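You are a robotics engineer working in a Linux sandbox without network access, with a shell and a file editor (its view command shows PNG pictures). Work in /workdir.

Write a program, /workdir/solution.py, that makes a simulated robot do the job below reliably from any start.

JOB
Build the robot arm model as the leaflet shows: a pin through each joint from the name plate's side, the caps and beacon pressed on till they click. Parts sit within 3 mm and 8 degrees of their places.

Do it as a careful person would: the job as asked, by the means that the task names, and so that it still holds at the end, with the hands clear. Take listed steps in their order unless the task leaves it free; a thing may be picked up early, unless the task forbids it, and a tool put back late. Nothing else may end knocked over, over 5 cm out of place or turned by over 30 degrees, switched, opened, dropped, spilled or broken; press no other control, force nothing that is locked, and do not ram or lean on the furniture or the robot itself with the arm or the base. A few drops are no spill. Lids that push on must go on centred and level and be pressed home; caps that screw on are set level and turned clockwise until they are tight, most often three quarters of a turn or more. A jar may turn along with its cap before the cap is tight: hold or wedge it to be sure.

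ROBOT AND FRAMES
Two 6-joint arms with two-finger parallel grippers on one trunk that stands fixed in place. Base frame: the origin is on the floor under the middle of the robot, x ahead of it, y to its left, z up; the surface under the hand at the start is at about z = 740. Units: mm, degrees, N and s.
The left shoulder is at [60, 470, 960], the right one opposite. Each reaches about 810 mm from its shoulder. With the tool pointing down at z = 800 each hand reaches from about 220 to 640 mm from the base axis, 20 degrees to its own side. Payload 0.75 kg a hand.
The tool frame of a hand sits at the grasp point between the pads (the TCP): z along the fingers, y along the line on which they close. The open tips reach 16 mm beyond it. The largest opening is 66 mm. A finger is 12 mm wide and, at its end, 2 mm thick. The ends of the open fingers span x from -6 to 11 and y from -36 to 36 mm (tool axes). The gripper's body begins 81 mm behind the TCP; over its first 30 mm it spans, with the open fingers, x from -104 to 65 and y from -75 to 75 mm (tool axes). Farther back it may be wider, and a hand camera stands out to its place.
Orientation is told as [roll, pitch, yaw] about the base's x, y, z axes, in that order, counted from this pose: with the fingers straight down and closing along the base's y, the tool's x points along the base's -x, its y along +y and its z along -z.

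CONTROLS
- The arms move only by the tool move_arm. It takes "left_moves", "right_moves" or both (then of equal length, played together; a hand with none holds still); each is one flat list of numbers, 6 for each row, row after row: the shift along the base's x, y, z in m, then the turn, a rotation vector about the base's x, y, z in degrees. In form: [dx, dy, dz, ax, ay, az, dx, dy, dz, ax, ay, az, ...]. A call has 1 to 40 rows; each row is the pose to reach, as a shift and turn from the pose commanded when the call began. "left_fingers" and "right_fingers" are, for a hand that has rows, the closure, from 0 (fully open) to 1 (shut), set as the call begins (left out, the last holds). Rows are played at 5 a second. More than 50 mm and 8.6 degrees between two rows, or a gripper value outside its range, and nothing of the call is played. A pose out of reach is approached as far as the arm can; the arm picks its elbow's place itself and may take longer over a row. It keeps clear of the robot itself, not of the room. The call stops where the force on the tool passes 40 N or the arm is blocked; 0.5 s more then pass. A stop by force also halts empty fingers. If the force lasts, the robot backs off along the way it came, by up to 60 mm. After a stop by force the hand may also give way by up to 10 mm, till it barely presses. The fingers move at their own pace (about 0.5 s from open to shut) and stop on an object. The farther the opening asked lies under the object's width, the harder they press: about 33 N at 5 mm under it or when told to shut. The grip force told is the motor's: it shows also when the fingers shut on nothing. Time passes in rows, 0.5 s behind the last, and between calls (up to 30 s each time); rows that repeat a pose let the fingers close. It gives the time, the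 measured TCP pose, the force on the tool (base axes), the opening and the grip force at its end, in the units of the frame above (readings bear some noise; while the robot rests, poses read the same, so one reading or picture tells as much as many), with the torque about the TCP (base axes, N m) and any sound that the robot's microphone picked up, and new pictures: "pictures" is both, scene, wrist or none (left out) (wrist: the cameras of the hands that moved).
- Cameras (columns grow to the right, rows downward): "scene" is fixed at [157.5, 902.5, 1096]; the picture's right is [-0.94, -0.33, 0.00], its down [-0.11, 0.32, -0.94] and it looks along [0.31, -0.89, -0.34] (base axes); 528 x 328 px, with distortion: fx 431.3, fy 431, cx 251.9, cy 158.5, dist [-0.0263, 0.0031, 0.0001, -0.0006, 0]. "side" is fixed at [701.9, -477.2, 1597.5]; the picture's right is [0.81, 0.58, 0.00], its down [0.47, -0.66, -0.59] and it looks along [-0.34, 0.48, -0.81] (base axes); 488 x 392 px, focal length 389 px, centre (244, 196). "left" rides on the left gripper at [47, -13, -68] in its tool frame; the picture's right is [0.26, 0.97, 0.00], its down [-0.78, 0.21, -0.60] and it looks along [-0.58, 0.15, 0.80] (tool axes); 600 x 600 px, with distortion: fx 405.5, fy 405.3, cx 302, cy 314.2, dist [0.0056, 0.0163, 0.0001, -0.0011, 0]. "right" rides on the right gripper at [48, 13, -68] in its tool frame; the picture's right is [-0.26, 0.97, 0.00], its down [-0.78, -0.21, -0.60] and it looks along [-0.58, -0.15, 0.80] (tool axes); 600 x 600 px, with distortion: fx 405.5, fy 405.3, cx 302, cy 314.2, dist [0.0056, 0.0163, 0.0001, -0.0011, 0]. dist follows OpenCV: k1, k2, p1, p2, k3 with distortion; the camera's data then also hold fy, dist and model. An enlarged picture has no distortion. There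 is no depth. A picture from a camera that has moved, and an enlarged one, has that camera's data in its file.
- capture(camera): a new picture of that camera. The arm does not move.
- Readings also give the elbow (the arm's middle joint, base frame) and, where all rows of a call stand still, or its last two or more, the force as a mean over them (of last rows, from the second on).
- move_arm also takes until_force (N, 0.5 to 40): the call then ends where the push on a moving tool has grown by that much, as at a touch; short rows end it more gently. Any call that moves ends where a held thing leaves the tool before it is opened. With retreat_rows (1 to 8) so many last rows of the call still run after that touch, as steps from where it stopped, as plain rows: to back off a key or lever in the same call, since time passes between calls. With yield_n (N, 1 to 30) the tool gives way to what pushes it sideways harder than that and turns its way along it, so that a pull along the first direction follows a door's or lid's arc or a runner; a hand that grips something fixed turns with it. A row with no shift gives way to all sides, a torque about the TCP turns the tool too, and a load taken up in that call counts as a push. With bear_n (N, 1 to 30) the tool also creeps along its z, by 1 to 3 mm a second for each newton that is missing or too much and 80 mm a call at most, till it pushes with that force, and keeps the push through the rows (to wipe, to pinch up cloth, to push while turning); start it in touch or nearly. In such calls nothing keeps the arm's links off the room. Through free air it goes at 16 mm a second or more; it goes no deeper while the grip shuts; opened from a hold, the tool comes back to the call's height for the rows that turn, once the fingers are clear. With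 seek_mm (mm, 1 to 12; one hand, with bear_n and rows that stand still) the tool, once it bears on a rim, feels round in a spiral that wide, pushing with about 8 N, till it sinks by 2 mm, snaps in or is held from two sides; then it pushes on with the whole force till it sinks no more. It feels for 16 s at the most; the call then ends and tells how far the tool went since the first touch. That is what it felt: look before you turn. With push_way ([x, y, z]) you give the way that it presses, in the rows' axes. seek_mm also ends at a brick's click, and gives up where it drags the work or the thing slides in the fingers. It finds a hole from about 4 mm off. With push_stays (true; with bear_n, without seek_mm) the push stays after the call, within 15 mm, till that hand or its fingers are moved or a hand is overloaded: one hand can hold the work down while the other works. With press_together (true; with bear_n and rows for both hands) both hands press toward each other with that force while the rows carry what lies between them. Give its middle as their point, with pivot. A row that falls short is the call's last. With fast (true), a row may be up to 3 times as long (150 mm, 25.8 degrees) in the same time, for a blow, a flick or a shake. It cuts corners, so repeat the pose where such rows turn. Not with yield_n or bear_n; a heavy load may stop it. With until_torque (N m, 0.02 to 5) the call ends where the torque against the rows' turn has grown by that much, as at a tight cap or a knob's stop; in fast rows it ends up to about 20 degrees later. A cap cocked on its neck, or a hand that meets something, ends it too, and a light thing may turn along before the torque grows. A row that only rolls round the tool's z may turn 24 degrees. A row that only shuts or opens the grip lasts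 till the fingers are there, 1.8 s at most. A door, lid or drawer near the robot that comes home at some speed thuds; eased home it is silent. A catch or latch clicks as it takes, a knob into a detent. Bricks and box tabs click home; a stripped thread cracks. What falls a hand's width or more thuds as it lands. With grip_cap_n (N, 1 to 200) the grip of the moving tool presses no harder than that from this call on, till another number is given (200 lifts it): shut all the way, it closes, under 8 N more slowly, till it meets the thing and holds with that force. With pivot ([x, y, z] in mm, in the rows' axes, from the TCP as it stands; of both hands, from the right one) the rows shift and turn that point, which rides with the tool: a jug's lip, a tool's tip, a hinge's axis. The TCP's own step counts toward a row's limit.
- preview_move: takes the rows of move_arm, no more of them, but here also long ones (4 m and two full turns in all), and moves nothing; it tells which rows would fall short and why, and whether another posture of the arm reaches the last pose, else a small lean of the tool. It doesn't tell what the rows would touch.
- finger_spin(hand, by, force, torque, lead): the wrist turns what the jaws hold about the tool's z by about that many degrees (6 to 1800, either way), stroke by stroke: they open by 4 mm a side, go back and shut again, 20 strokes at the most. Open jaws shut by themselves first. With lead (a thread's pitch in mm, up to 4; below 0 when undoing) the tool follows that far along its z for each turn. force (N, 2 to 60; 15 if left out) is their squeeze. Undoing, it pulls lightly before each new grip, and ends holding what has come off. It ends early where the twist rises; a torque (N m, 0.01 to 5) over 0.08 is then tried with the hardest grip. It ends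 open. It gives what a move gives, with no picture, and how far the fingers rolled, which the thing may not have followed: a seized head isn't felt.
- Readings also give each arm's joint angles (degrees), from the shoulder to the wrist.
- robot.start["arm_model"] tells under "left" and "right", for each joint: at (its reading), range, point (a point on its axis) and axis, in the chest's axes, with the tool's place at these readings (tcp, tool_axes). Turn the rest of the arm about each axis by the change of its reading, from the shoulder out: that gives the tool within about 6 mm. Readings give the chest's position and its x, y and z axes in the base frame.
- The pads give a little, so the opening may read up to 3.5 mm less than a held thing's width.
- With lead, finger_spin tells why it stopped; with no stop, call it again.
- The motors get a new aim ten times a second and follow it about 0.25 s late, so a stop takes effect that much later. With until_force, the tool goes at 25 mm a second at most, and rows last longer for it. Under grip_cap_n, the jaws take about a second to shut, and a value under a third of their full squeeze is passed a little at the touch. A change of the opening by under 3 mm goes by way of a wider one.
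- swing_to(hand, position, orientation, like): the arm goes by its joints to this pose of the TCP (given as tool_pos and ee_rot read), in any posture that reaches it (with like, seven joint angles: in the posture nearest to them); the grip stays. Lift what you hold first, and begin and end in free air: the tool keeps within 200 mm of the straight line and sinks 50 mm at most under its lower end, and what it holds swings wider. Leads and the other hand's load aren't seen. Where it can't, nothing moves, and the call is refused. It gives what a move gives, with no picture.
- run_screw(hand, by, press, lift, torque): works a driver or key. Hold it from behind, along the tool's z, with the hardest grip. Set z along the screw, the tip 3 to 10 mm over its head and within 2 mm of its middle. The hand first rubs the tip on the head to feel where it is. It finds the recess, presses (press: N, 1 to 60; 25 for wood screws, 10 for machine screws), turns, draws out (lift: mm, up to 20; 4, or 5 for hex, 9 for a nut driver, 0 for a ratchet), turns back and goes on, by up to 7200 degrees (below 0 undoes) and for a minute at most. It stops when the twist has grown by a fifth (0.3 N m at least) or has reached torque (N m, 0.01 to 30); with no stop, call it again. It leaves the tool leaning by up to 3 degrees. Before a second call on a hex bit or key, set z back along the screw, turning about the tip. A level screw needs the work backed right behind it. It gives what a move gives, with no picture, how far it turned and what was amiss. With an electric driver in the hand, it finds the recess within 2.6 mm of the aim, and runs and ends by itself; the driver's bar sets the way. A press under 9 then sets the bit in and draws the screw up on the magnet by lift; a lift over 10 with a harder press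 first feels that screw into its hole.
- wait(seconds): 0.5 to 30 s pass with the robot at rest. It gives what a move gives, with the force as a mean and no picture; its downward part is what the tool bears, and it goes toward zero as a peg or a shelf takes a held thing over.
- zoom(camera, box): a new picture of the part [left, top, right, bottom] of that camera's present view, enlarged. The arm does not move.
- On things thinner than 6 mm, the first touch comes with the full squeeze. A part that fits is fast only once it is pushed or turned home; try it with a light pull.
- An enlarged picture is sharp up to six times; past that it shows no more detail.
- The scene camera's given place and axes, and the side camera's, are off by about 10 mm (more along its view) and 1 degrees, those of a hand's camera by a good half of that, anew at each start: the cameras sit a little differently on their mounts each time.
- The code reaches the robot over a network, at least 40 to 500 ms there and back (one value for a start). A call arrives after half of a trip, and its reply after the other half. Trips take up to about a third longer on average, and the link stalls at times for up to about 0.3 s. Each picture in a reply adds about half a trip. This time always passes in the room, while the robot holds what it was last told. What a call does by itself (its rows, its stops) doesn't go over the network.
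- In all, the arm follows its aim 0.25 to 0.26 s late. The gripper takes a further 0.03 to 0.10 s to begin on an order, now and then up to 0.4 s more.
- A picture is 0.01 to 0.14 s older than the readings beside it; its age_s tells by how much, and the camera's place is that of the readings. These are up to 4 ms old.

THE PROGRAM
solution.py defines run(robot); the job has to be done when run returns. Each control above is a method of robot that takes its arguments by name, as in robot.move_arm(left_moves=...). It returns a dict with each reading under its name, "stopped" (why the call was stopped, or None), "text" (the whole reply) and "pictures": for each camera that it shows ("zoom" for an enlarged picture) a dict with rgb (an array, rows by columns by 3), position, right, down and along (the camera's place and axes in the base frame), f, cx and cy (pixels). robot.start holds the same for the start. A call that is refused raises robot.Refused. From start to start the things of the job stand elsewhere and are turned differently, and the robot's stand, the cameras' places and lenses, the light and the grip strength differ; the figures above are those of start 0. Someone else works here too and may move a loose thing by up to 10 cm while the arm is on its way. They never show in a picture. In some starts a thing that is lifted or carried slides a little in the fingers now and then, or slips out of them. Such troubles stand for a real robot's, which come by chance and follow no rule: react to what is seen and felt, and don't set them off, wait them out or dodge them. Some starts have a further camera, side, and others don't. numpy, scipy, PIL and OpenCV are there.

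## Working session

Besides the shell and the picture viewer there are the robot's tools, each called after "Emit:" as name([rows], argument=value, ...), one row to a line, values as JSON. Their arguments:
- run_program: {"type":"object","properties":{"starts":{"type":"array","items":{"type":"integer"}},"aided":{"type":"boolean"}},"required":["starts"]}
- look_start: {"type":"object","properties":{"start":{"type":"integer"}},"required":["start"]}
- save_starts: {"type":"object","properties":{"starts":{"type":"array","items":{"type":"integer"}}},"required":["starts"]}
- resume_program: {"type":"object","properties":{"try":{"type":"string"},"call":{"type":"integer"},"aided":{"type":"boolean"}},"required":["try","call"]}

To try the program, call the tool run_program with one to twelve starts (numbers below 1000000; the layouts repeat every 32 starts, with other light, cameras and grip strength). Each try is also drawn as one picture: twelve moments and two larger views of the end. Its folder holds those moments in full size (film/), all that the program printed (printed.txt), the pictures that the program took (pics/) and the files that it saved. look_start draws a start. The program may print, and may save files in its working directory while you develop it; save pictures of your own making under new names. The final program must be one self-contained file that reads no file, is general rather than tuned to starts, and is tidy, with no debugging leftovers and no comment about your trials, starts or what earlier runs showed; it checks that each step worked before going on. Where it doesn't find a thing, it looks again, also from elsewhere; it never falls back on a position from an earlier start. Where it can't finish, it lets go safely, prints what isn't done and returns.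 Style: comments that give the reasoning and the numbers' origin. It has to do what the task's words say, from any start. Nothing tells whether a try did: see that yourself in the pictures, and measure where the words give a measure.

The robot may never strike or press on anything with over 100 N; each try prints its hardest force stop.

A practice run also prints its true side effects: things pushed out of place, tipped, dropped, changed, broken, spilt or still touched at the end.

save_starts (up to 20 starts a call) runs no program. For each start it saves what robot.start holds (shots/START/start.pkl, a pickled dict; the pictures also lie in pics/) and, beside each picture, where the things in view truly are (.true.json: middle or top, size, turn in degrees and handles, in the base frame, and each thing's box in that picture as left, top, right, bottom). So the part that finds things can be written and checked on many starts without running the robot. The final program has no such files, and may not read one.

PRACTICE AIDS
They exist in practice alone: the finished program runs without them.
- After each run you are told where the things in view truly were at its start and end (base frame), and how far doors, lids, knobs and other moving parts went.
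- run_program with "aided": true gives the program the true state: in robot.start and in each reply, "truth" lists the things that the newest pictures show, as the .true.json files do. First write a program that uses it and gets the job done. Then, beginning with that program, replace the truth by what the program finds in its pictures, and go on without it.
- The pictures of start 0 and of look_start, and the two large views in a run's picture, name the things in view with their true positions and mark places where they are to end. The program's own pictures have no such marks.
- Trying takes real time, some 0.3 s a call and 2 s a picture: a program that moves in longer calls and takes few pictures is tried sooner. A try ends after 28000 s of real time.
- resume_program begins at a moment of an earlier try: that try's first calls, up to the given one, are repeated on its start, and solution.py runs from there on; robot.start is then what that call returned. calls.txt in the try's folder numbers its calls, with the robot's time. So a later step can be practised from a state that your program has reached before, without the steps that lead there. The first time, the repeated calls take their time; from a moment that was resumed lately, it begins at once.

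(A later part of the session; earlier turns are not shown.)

```bash
cd /workdir && ls && ls src dev && wc -l src/*.py && cat dev/go && cat dev/s1.py
```

```text
dev
pics
runs
shots
solution.py
src
start0
dev:
D.pkl
basic.py
build.py
c1.py
col.pkl
col.py
col2.py
crop.py
f1.py
f2.py
f3.py
f4.py
f5.py
f6.py
f7.py
fit0.py
fw.py
fw2.py
fw3.py
fx.pkl
fx.py
fy.py
fz.py
g1.py
g2.py
g3.py
g4.py
g5.py
go
h.py
lay.pkl
lay.py
layouts.pkl
lc
lg
lint.py
lw
m1.py
m10.py
m11.py
m2.py
m3.py
m4.py
m5.py
m6.py
m7.py
m8.py
m9.py
mo
mont.py
p1.py
p10.py
p11.py
p12.py
p2.py
p3.py
p4.py
p5.py
p6.py
p7.py
p8.py
p9.py
q.py
rep.py
s1.py
s2.py
sc.py
shapes_fit.py
sm
st
sv.py
t1.py
t10.py
t2.py
t3.py
t4.py
t5.py
t6.py
t7.py
t8.py
t9.py
tr.py
tt.py
tune.py
v1.py
v2.py
v3.py
v4.py
ways.pkl
wrap.py
x1.py
zc.py

src:
a_geom.py
b_parts.py
c_arm.py
d_see.py
e_plan.py
f_job.py
   240 src/a_geom.py
   238 src/b_parts.py
   239 src/c_arm.py
   460 src/d_see.py
   514 src/e_plan.py
   572 src/f_job.py
  2263 total
#!/bin/bash
# go run n maxshake : build for resuming ; go - 0 maxshake : from scratch
cd /workdir
if [ "$1" = "-" ]; then R=None; else R="\"$(ls -d /workdir/runs/$1* | head -1)/ck/$2.pkl\""; fi
sed -i "s#^RESUME.*#RESUME = $R; MAXSHAKE = ${3:-0}; MAXCALL = ${4:-1600}#" dev/s1.py; head -1 dev/s1.py; python dev/build.py dev/wrap.py dev/s1.py
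python dev/lint.py
RESUME = "/workdir/runs/039_start23/ck/611.pkl"; MAXSHAKE = 0; MAXCALL = 635
def script(job):
    if not RESUME: job.take_stock()
    job.build(); job.stand_clear(); job.say('DONE')
```

```bash
cd /workdir && cat src/f_job.py | sed -n 1,420p
```

```text
from e_plan import *


# ----------------------------------------------------------------------------
# The job.
# ----------------------------------------------------------------------------

# Views of the left hand (eye, target, roll) that cover its half of the table twice over; mirrored for the right.
SURVEY = [((280, 130, 1170), (380, 20, 740), 50), ((260, 130, 1160), (310, 80, 740), 60), ((250, 70, 1090), (400, -20, 740), 85),
          ((300, 120, 1170), (640, 0, 790), 50), ((420, 190, 1110), (420, 0, 740), -40), ((400, 260, 1160), (450, 260, 740), -60),
          ((440, 300, 1140), (600, 330, 740), 15), ((330, 230, 1170), (430, 220, 740), 40), ((280, 350, 1170), (330, 350, 740), 30)]
HIDDEN, MISSING, SEEN = range(3)   # what a picture says of a thing; of two pictures the higher counts
CAPPED = 47.0   # from a pin's head to the top of its cap, once that has clicked


class Job:
    def __init__(self, robot):
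        self.rig, self.kit = Rig(robot), Kit()
        self.belief, self.planner = Belief(self.kit, self.rig.arms), Planner(self.kit, self.rig.arms)
        self.parked = set()
        self.doubtful = set()   # things that may not be where they are taken to be
        self.unclicked = {*self.kit.caps, self.kit.beacon}
        self.located = None     # the thing that was last looked for on its own
        self.base_placed = False

    def say(self, *words):#DEV
        pass#DEV
    step = trial = say#DEV

    # Getting about

    def back_out(self, arm):
        goal, arm.way_out = arm.way_out, None
        if goal is not None:
            if not arm.held and arm.width < arm.opening - 3:
                self.rig.grip(arm, arm.opening)
            self.rig.line(arm, goal, 9)

    def park(self, arm):
        self.back_out(arm)
        if arm not in self.parked:
            aside = pose(np.diag([-1.0, 1, -1]), (280, 450 * arm.side, 1080))
            self.rig.travel(arm, self.planner.route(arm, aside, arm.width))
            self.parked.add(arm)

    def go(self, arm, goal, width=None, alone=True):
        """Takes a hand to a pose; if `alone`, the other one first gets out of its way."""
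        if alone:
            self.park(self.rig.other(arm))
        self.back_out(arm)
        route = self.planner.route(arm, goal, max(arm.width, width or 0))
        self.parked.discard(arm)
        self.rig.travel(arm, route, width)

    # Looking

    def picture(self, arm, round_about=None):
        """A hand camera's whole view, or the 150 mm round about a point, enlarged."""
        robot, corner, size = self.rig.robot, np.zeros(2), SIZE
        if round_about is not None:
            lens, point = robot.start["pictures"][arm.name], apply(inv(arm.tool @ arm.mount), round_about)
            scale = lens["f"] / max(point[2], 50)
            size = min(round(150 * scale), SIZE)
            corner = np.clip(point[:2] * scale + (lens["cx"], lens["cy"]) - size / 2, 0, SIZE - size).round()
        first = arm.white is None
        picture = Picture(arm, robot.zoom(camera=arm.name, box=[int(v) for v in (*corner, *corner + size)])["pictures"]["zoom"])
        if first:
            self.belief.observe(picture, arm.jaws, 0.1)
        picture.blank_hands(self.rig.other(arm))
        return picture

    def study(self, picture, *wanted):
        """Learns from all that a picture shows, the largest things first.  Returns a verdict on each wanted thing."""
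        belief, verdicts = self.belief, dict.fromkeys(wanted, HIDDEN)
        self.last = picture, {}#DEV
        for thing in sorted(self.planner.others(self.kit.leaflet), key=lambda t: -t.shape.radius):
            keen = any(thing in (t, t.chain[-1]) for t in wanted)
            if keen or norm(thing.middle - picture.pose[:3, 3]) < 0.8 * picture.f:
                score = belief.observe(picture, thing, 0.3 if not keen else 0.12 if thing.mate else 0.05, keen)
                self.last[1][thing] = score#DEV
                if score is not None and score > belief.LIKELY:
                    verdicts[thing] = SEEN
                elif score is not None and belief.share_shown(picture, thing) > (0.3 if keen else 0.6):
                    verdicts[thing] = MISSING
                    self.doubtful |= {thing} if score < 0.17 and not thing.parent else set()
        return [verdicts[thing] for thing in wanted]

    def look(self, arm, *wanted, point=None, blind=False):
        """Whether the first wanted thing is seen (or, if `blind` will do, hidden) and none is missing.

        The hand's own camera tells, and the other's too if that watches a point.
        """
        verdicts, helper = self.study(self.picture(arm), *wanted), self.rig.other(arm)
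        if point is not None and helper not in self.parked:
            verdicts = np.maximum(verdicts, self.study(self.picture(helper, point), *wanted))
        return MISSING not in verdicts and (blind or verdicts[0] == SEEN)

    def watch(self, arm, point, *things):
        """Brings the free hand to where it sees the other one's work from aside; a single camera judges depth poorly."""
        other = self.rig.other(arm)
        with contextlib.suppress(Trouble):
            self.go(arm, self.planner.viewpoint(point, 260, [arm], things, [(other.tool @ other.mount)[:3, 3]])[1], OPEN, alone=False)

    def views(self, point, distance, count, *things):
        """Pictures of a place from different sides."""
        eyes = []
        for _ in range(count):
            arm, tool = self.planner.viewpoint(point, distance, [arm for arm in self.rig.arms if not arm.held], things, eyes)
            self.go(arm, tool, OPEN)
            eyes.append((tool @ arm.mount)[:3, 3])
            yield self.picture(arm)

    def survey(self, astray=0.0):
        pictures = []
        self.empty_hands()
        for arm in self.rig.arms:
            mirror = np.array([1, arm.side, 1])
            for eye, target, roll in SURVEY:
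                with contextlib.suppress(Trouble):
                    eye = eye + astray * RANDOM.uniform((-0.5, -0.5, -1), (1, 1, 0))
                    self.go(arm, facing(arm, eye * mirror, target * mirror, roll * arm.side), OPEN)
                    pictures.append(self.picture(arm))
        return pictures

    def take_stock(self):
        """Finds all things; the base comes first, since it calibrates both arms against each other."""
        kit, belief = self.kit, self.belief
        for arm in self.rig.arms:
            self.rig.regain_aim(arm)
        for astray in (0, 40, 60):
            pictures = self.survey(astray)
            if any(belief.find(kit.base, [picture], 15, 5) for picture in pictures):
                break
        else:
            raise Trouble("the base is not to be seen")
        for picture in pictures:
            belief.observe(picture, kit.base, 0.4)
        belief.find_leaflet(kit.leaflet, pictures)
        for thing in (kit.finger_tray, kit.pin_tray, *kit.cradles, kit.shoulder, kit.forearm, kit.upper_arm, kit.head,
                      kit.ring, kit.cube, kit.beacon, kit.motor, kit.weight):
            if thing in kit.cradles:
                tray, cradle = kit.cradles[thing]
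                if not tray.known:
                    self.locate(tray)
                belief.put(thing, tray, tray.pose @ cradle, 1, 2)
            else:
                score = (#DEV
                belief.find_anyhow(thing, pictures)
                )#DEV
                self.say("found", thing.name, round(100 * score), thing.known and (thing.middle.round(), thing.pose[2, :3].round(2)))#DEV
            for picture in pictures if thing.known else ():
                belief.observe(picture, thing, 0.4)
        for part in kit.parts:
            if part.known and not part.parent:
                belief.settle(part)

    def locate(self, thing):
        """Finds a thing again: where it was, round about there, and at last all over the table."""
        belief, pictures, self.located = self.belief, [], thing
        self.doubtful.discard(thing)
        self.say("locate", thing.name)#DEV
        if thing.known:
            belief.shake(thing, (5, 5, 1), (1, 1, 5))
            with contextlib.suppress(Trouble):
                for picture in self.views(thing.middle, 230 + thing.shape.radius, 2):
                    pictures.append(picture)
                    self.study(picture)
            if len(pictures) == 2 and all((belief.observe(picture, thing) or 0) > belief.SURE for picture in pictures):
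                return
        if not (pictures and belief.find_anyhow(thing, pictures)) and not belief.find_anyhow(thing, pictures + self.survey(40)):
            if thing.mate:
                thing.allow_any_rest()
            raise Trouble(f"the {thing.name} is not to be found")
        self.say("found", thing.name, thing.middle.round(), thing.pose[2, :3].round(2))#DEV
        self.doubtful.discard(thing)

    def sits(self, part):
        """Whether a part is in its seat, with a margin on what the job allows.  A pin has yet to be pushed home with its cap."""
        off = own_step(part.twin_near(part.goal, part.pose), part.pose)
        self.say("sits", part.name, off)#DEV
        short = 5 if part in self.unclicked else 14 if self.kit.cap_of.get(part) in self.unclicked else 2.2
        return norm(off[:2]) < 2.5 and off[2] < short and norm(off[3:]) < (12 if part in self.unclicked else 6.5)

    def lose(self, part):
        """Takes it that a part, and all that it carries, is loose and may have fallen."""
        for thing, where in [(t, t.pose) for t in self.kit.parts if part in t.chain]:
            self.belief.put(thing, None, where, 2, 3)
            thing.allow_any_rest()
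            self.doubtful.add(thing)
            if thing in (*self.kit.caps, self.kit.beacon):
                self.unclicked.add(thing)

    def inspect(self):
        """Looks the model over from several sides; a part that is missing or out of its seat has to be fitted again."""
        base, belief = self.kit.base, self.belief
        scores = {part: [] for part in self.kit.parts if base in part.chain}
        if not scores:
            return
        belief.loosen(base)
        for part in scores:
            belief.shake(part, (0.5, 0.5, 2), 1, part.goal)
        for picture in self.views(apply(base.pose, (30, 0, 90)), 270, 4):
            self.study(picture, base)
            for part, seen in scores.items():
                seen += [belief.match(picture, part).score] if belief.share_shown(picture, part) > 0.3 else []
        for part, seen in scores.items():
            if base in part.chain and (max(seen, default=1) < 0.28 or not self.sits(part)):
                self.say("UNSEAT", part.name, seen)#DEV
                self.lose(part)

    # Handling

    def reach_for(self, thing, leg, alone=True):
        """Brings the open fingers round a thing, looking at it on the way; returns the pose that they were to take."""
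        arm, grasp, root = leg.arm, leg.grasp, thing.chain[-1]

        def tool(back):
            return thing.twin_near(thing.pose, leg.first @ inv(grasp.tool)) @ grasp.tool @ shift(z=-back)

        self.go(arm, tool(STAND_OFF), grasp.opening, alone)
        arm.way_out, arm.opening = tool(STAND_OFF), grasp.opening
        for back, pace in ((26, 12), (0, 6)):
            self.belief.shake(thing if root in self.rig.arms else root, (1.5, 1.5, 0.3), (0.5, 0.5, 2))
            if not self.look(arm, thing) or differ(tool(0), leg.first, 14, 8) and root not in self.rig.arms:
                self.doubtful |= {thing, root} if root not in self.rig.arms else set()
                raise Trouble(f"the {thing.name} is not where it was")
            if back and gap(arm.tool, tool(STAND_OFF))[0] > 6:
                self.rig.line(arm, tool(STAND_OFF))
            self.rig.line(arm, tool(back), pace)
        for _ in range(2):
            if gap(arm.tool, tool(0))[0] > 1.3:
                self.rig.line(arm, tool(0))
        arm.way_out = tool(STAND_OFF)
        return tool(0)

    def grip(self, thing, leg, alone=True):
        meant = self.reach_for(thing, leg, alone)
        self.rig.grip(leg.arm, 0)
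        self.say("grip", thing.name, own_step(leg.arm.tool, meant), leg.arm.width)#DEV
        if not -4 < leg.arm.width - leg.grasp.width < 0.5 + leg.grasp.slack:
            self.doubtful.add(thing)
            raise Trouble(f"the fingers shut to {leg.arm.width:.0f} mm on the {thing.name}")
        return meant

    def take_hold(self, thing, leg):
        """Picks a thing up, or takes it from the other hand."""
        arm, other = leg.arm, self.rig.other(leg.arm)
        meant = self.grip(thing, leg, alone=not other.held)
        squared = stepped(arm.tool, own_step(arm.tool, meant) * (1, 0, 1, 0, 1, 0))   # the pads centre and square what they grip
        self.belief.put(thing, arm, squared @ inv(meant) @ thing.pose, 0.3 + leg.grasp.slack / 4, 0.7 + leg.grasp.slack, arm.pads)
        arm.held, arm.way_out = thing, None
        if other.held:
            other.held = None
            self.let_go(other)
        else:
            self.rig.line(arm, moved(arm.tool, 50 * Z))

    def let_go(self, arm):
        """The fingers first open just enough to free the thing, so that it cannot spring away if it is under strain."""
        if arm.held:
            self.belief.put(arm.held, None, arm.held.pose, 2, 3)
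        arm.held, arm.way_out = None, arm.tool @ shift(z=-STAND_OFF)
        self.rig.grip(arm, arm.width + 3.5 if arm.width + 7 < arm.opening else arm.opening)
        self.back_out(arm)

    def see_in_hand(self, arm, mm, degrees, *more, point=None):
        """Measures how a thing is held, allowing that it has slid so far in the fingers."""
        self.belief.shake(arm.held, (mm, mm / 8, mm), (degrees / 8, degrees, degrees / 8), arm.pads)
        if not self.look(arm, arm.held, *more, point=point, blind=True):
            raise Trouble(f"the {arm.held.name}{' or its place' * len(more)} is not to be seen")

    def lay_down(self, leg):
        arm, thing = leg.arm, leg.arm.held

        def tool(above):
            return moved(thing.twin_near(leg.station.pose, leg.last @ thing.local) @ inv(thing.local), above * Z)

        self.go(arm, tool(50))
        with contextlib.suppress(Trouble):
            self.see_in_hand(arm, 2, 5)
        arm.way_out = tool(50)
        self.rig.line(arm, tool(0.3), 6, free=False)
        self.let_go(arm)
        if not self.look(arm, thing):
            self.doubtful.add(thing)

    def put_aside(self, arm):
        """Lays down what a hand holds, however it holds it."""
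        thing, planner = arm.held, self.planner
        with contextlib.suppress(Trouble):
            self.see_in_hand(arm, 2, 5)
        askew = [rot(Y, lean) @ thing.pose[:3, :3] for lean in (-40, 0, 40)]
        for rests, above in ((None, 0), (None, 6), (askew, 0), (askew, 20)):
            for leg in planner.carry(thing, choice_of_grasps(thing), planner.free_stations(thing, rests, above))[0]:
                self.lay_down(leg)
                if rests or above:
                    self.lose(thing)
                return
        raise Trouble(f"there is no place to lay down the {thing.name}")

    def empty_hands(self, but=None):
        for arm in self.rig.arms:
            if arm.held not in (None, but):
                self.put_aside(arm)

    def move_aside(self, thing):
        """Moves a loose part to a free place; where that cannot be done yet, a part that hinders it."""
        for part in self.planner.lying_on(thing) or [thing, *self.planner.loose_parts(thing)[:2]]:
            for leg in self.planner.way_aside(part):
                self.say("aside", part.name, leg.arm.name, leg.grasp.slack)#DEV
                self.take_hold(part, leg)
                return self.put_aside(leg.arm)
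        self.draw_nearer(thing)

    def draw_nearer(self, part):
        """The pads have more friction on a part than the table has, so it follows fingertips that bear on it."""
        self.doubtful.add(part)
        leg, way = self.planner.stroke(part)
        arm, bearing = leg.arm, moved(self.reach_for(part, leg), -10 * Z)
        self.rig.line(arm, bearing, 3, free=False)
        self.say("stroke", arm.force, own_step(bearing, arm.tool))#DEV
        self.rig.line(arm, moved(bearing, way), 5, bearing, free=False)
        self.say("stroke", arm.force, own_step(moved(bearing, way), arm.tool))#DEV
        self.belief.put(part, None, moved(part.pose, way), (10, 10, 1), (1, 1, 10))
        arm.way_out = arm.tool @ shift(z=-STAND_OFF)

    def place_base(self):
        """Slides the base, which is too heavy to lift, to where both hands can work on it."""
        base, planner = self.kit.base, self.planner
        self.empty_hands()
        path, blockers = planner.base_way()
        planner.base_path = path[2::3]
        self.say("base way", apply(path[-1], base.shape.middle)[:2], heading(path[-1][:, 0]), [b.name for b in blockers])#DEV
        if blockers:
            return self.move_aside(blockers[0])
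        while differ(base.pose, path[-1], 8, 4) and not self.base_placed:
            handle, leg, count = planner.drag(path)
            arm = leg.arm
            self.grip(handle, leg)
            hold = inv(base.pose) @ arm.tool
            for k, goal in enumerate(path[:count], 1):
                if k in (20, 40, count) or differ(base.pose, goal, 40, 20):
                    grip = level(inv(base.pose) @ arm.tool @ inv(hold)) @ hold
                    try:
                        self.rig.line(arm, goal @ grip, 8, free=False)
                    finally:
                        arm.way_out = arm.tool @ shift(z=-STAND_OFF)
                        self.belief.put(base, None, level(arm.tool @ inv(grip), TABLE), (2, 2, 0.3), (0.3, 0.3, 6), handle.pose)
                    if not self.look(arm, base):
                        raise Trouble("the base has not followed the hand")
                    self.say("drag", k, own_step(goal, base.pose), arm.force, arm.width)#DEV
            self.back_out(arm)
            self.belief.put(base, None, level(base.pose, TABLE), (2, 2, 0.1), (0.05, 0.05, 2))
            self.look(arm, base)
            self.base_placed, path = count == len(path), path[min(count, len(path) - 1):]
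        self.base_placed, planner.base_path = True, []
        self.locate(base)

    # Fitting

    def poke(self, thing, arms):
        """Sets the fingertips against a round part in its seat and eases it home; the hand stays there."""
        leg = self.planner.poke(thing, arms)
        arm = leg.arm

        def tool(short):
            return thing.twin_near(thing.goal, leg.first @ inv(leg.grasp.tool)) @ shift(z=short) @ leg.grasp.tool

        start = tool(thing.short) @ shift(z=-STAND_OFF)
        self.go(arm, start, leg.grasp.opening, alone=len(arms) > 1)
        arm.way_out, arm.opening = start, leg.grasp.opening
        self.look(arm, thing, thing.mate)
        self.rig.line(arm, tool(thing.short + 6))
        self.look(arm, thing, thing.mate)
        self.say("poke", thing.name, thing.short, angle(leg.first[:3, 2], -Z))#DEV
        self.rig.line(arm, tool(-0.5), 2, free=False)
        self.belief.loosen(self.kit.base)
        return arm

    def press_down(self, arm):
        """Pushes till a click is heard, which takes some 17 N.  The arm is a spring of 0.5 to 1.3 N/mm: pressing is aiming lower."""
        start, clicks = arm.tool, self.rig.clicks
        for before, lower in itertools.pairwise((0, 8, 14, 19, 24, 29, 34)):
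            if self.rig.clicks == clicks and arm.force[2] < 28:
                self.rig.line(arm, moved(start, -lower * Z), 3, moved(start, -before * Z), free=False)
                self.say("press", lower, arm.force, self.rig.clicks - clicks)#DEV
        self.belief.shake(self.kit.base, (4, 4, 0), (0, 0, 2))

    def insert(self, leg):
        """Lines a held part up with its seat by eye, and feeds it in by steps, watching whether it goes."""
        arm, part, kit, rig = leg.arm, leg.arm.held, self.kit, self.rig
        gate, hover = apply(part.goal, part.tip + part.depth * Z), norm(leg.station.away)
        end = 1.5 if part in kit.pins + kit.caps else 0.5
        # A finger that rubs its slot's inner wall drags the head down and onto itself, and locks; the outer wall gives way.
        outward = 1.2 * (part in kit.fingers)

        def tool(short):
            return moved(part.twin_near(part.goal, leg.last @ part.local) @ inv(part.local), part.goal[:3, :3] @ (outward, 0, short))

        def measure(mm, degrees):
            """How far the part's tip is off its line, how far short of its seat, and how the part is tilted."""
            self.see_in_hand(arm, mm, degrees, part.mate, point=gate)
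            T = inv(part.goal) @ part.twin_near(part.pose, part.goal)
            x, y, z = apply(T, part.tip) - part.tip
            self.say("at", np.array([x, y, z]), rotvec(T), arm.force)#DEV
            return math.hypot(x - outward, y), z, angle(T[:3, 2], Z)

        def feed(radius):
            for _ in range(5):
                rig.line(arm, tool(part.depth + 5), 6)
                aside, left, tilt = measure(0.3, 0.7)
                if aside < 1.5:
                    break
            # From here on the line is kept: the mate gives way to the part, and to keep following it would bend the model over.
            seated, stalls = tool(0), 0
            while left > end + 1.5 and aside < 6 and stalls < 3:
                step, axis = left - end if left < end + 16 else 12, part.goal[:3, 2]
                start = moved(seated, axis * (axis @ (arm.tool - seated)[:3, 3]))
                rig.wiggle(arm, start, moved(start, -step * axis), radius)
                self.belief.loosen(kit.base)
```

```bash
cd /workdir && sed -n 420,572p src/f_job.py
```

```text
                self.belief.loosen(kit.base)
                before, (aside, left, tilt) = left, measure(0.8, 2)
                if before - left < 0.6 * step:   # the joints' friction may swallow a step, but on the rim or cocked it is a jam
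                    stalls += 3 if abs(left - part.depth + 0.5) < 1.5 or tilt > (3.5 if part in kit.fingers else 7) else 1
                    seated = seated if part in kit.fingers else between(seated, tool(0), 0.7)
            # A finger that is well in slides home by itself; the name plate wedges in its slot if it is let go leaning far.
            return aside < 4 and left < (32 if part in kit.fingers else min(end + 4, part.depth - 2)) and (tilt < 5.5 or part is not kit.name_plate)

        clicks = rig.clicks
        self.go(arm, tool(hover))
        self.watch(rig.other(arm), gate, part, part.mate)
        measure(2, 5)
        if part in kit.caps:   # the pin slides at a touch, so the other hand has to back it
            self.poke(kit.pin_of[part], [rig.other(arm)])
            measure(0.3, 0.7)
        self.trial(feed, lambda: rig.line(arm, tool(hover)), measure)#DEV
        for radius in (1.0, 1.0, 1.5, 1.5, 2.0):
            arm.way_out = tool(hover)
            if feed(radius):
                break
            self.say("STUCK")#DEV
            self.back_out(arm)
            self.belief.loosen(kit.base)
            measure(2, 5)
        else:
            raise Trouble(f"the {part.name} does not go into its seat")
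        if part is kit.beacon:
            self.press_down(arm)
        self.let_go(arm)
        self.back_out(rig.other(arm))
        self.belief.put(part, part.mate, part.twin_near(part.pose, part.goal), 0, 0)
        self.belief.loosen(kit.base)
        self.belief.shake(part, (1, 1, 3), 3, part.goal)
        if rig.clicks > clicks:
            self.unclicked.discard(part)
        if not (self.look(arm, part, point=gate) and self.sits(part)):
            raise Trouble(f"the {part.name} does not sit right")

    def press_on(self, part):
        """A cap is squeezed on against its pin's head, which puts no load on the model; the beacon is pushed down."""
        rig, clicks = self.rig, self.rig.clicks
        if part is self.kit.beacon:
            arm, home = self.poke(part, rig.arms), False
            self.press_down(arm)
        else:
            pin = self.kit.pin_of[part]
            bottom = apply(inv(pin.pose) @ part.pose, part.shape.high * Z)[2]
            legs, _ = self.planner.carry(pin, pinches(pin.shape.high[2], bottom), [Station(pin.pose, 0 * Z)], lift=0)
            if not legs:
                raise Trouble(f"no hand gets at the {part.name}")
            arm = legs[0].arm
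            self.reach_for(pin, legs[0])
            rig.grip(arm, 0)
            home = CAPPED - 4 < arm.width < CAPPED - 0.9   # the pads give by some 1.4 mm
            self.say("pinched", arm.width)#DEV
        self.say("pressed", part.name, rig.clicks - clicks)#DEV
        if home or rig.clicks > clicks:
            self.unclicked.discard(part)
        self.back_out(arm)
        self.belief.loosen(self.kit.base)
        self.look(arm, part)
        if part in self.unclicked:
            raise Trouble(f"the {part.name} has not clicked")

    def advance(self, part):
        """Takes the next step toward having a part fitted."""
        planner = self.planner
        self.empty_hands(but=part)
        if part.parent is part.mate:
            return self.press_on(part)
        if not part.known:
            return self.locate(part)
        legs = [] if planner.lying_on(part) else planner.way_to_seat(part)
        self.say("plan", part.name, legs and planner.cost, [(l.arm.name, l.grasp.width, round(angle(l.first[:3, 2], -Z)), round(angle(l.last[:3, 2], -Z))) for l in legs])#DEV
        if legs:
            if not legs[0].arm.held:
                self.take_hold(part, legs[0])
            if not legs[0].station:
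                self.go(legs[0].arm, legs[0].last)
                self.see_in_hand(legs.pop(0).arm, 2, 5)
                self.take_hold(part, legs[0])
            (self.insert if legs[0].station.mate else self.lay_down)(legs[0])
        elif part.parent in self.rig.arms:
            self.put_aside(part.parent)
        elif part is not self.located:
            self.locate(part)
        elif any(planner.grips(part, planner.seat(part), arm) for arm in self.rig.arms):
            self.move_aside(part)
        else:
            self.base_placed, planner.work_place = False, RANDOM.normal(WORK_PLACE, WORK_LEEWAY / 2)

    def regroup(self):
        """After a setback: notes what has slipped out of the fingers, and gets both hands out of tight places."""
        for arm in self.rig.arms:
            if arm.held and arm.width < 1:
                thing, arm.held = arm.held, None
                self.belief.put(thing, None, thing.lying(thing.rests[0], thing.middle), 0, 0)
                self.lose(thing)
            self.back_out(arm)

    @property
    def undone(self):
        return [part for part in self.kit.parts if part.parent is not part.mate or part in self.unclicked]

    def build(self):
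        steps, setbacks = collections.Counter(), collections.Counter()
        shaken = at_model = inspected = False
        while self.undone or not inspected:
            part = (self.undone or [self.kit.base])[0]
            steps[part] += 1
            if steps[part] > 36:
                raise Trouble(f"it gets no further with the {part.name}")
            self.step(part, shaken)#DEV
            self.doubtful -= {arm.held for arm in self.rig.arms}
            try:
                if shaken:
                    self.regroup()
                    self.empty_hands(but=part if setbacks[part] % 3 else None)   # every third time with a fresh grip
                    if at_model:
                        self.locate(self.kit.base)
                        self.inspect()
                    shaken = at_model = False
                elif self.doubtful:
                    self.locate(min(self.doubtful, key=self.kit.things.index))
                elif not self.base_placed:
                    self.place_base()
                elif self.undone:
                    inspected = False
                    self.advance(part)
                else:
                    self.inspect()
                    inspected = True
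            except Trouble as trouble:
                self.say("TROUBLE", trouble)#DEV
                shaken = True
                setbacks[part] += 1
                at_model |= any(norm((arm.tool[:3, 3] - self.kit.base.middle) * (1, 1, 0.5)) < 160 for arm in self.rig.arms)

    def stand_clear(self):
        for step in (self.regroup, self.empty_hands, *(functools.partial(self.park, arm) for arm in self.rig.arms * 2)):
            with contextlib.suppress(Trouble):
                step()


def run(robot):
    job = Job(robot)
    try:
        job.take_stock()
        job.build()
    except Trouble as trouble:
        print(f"Stopped: {trouble}.")
    job.stand_clear()
    print("Not fitted: " + ", ".join(part.name for part in job.undone) if job.undone else "The model is built.")
```

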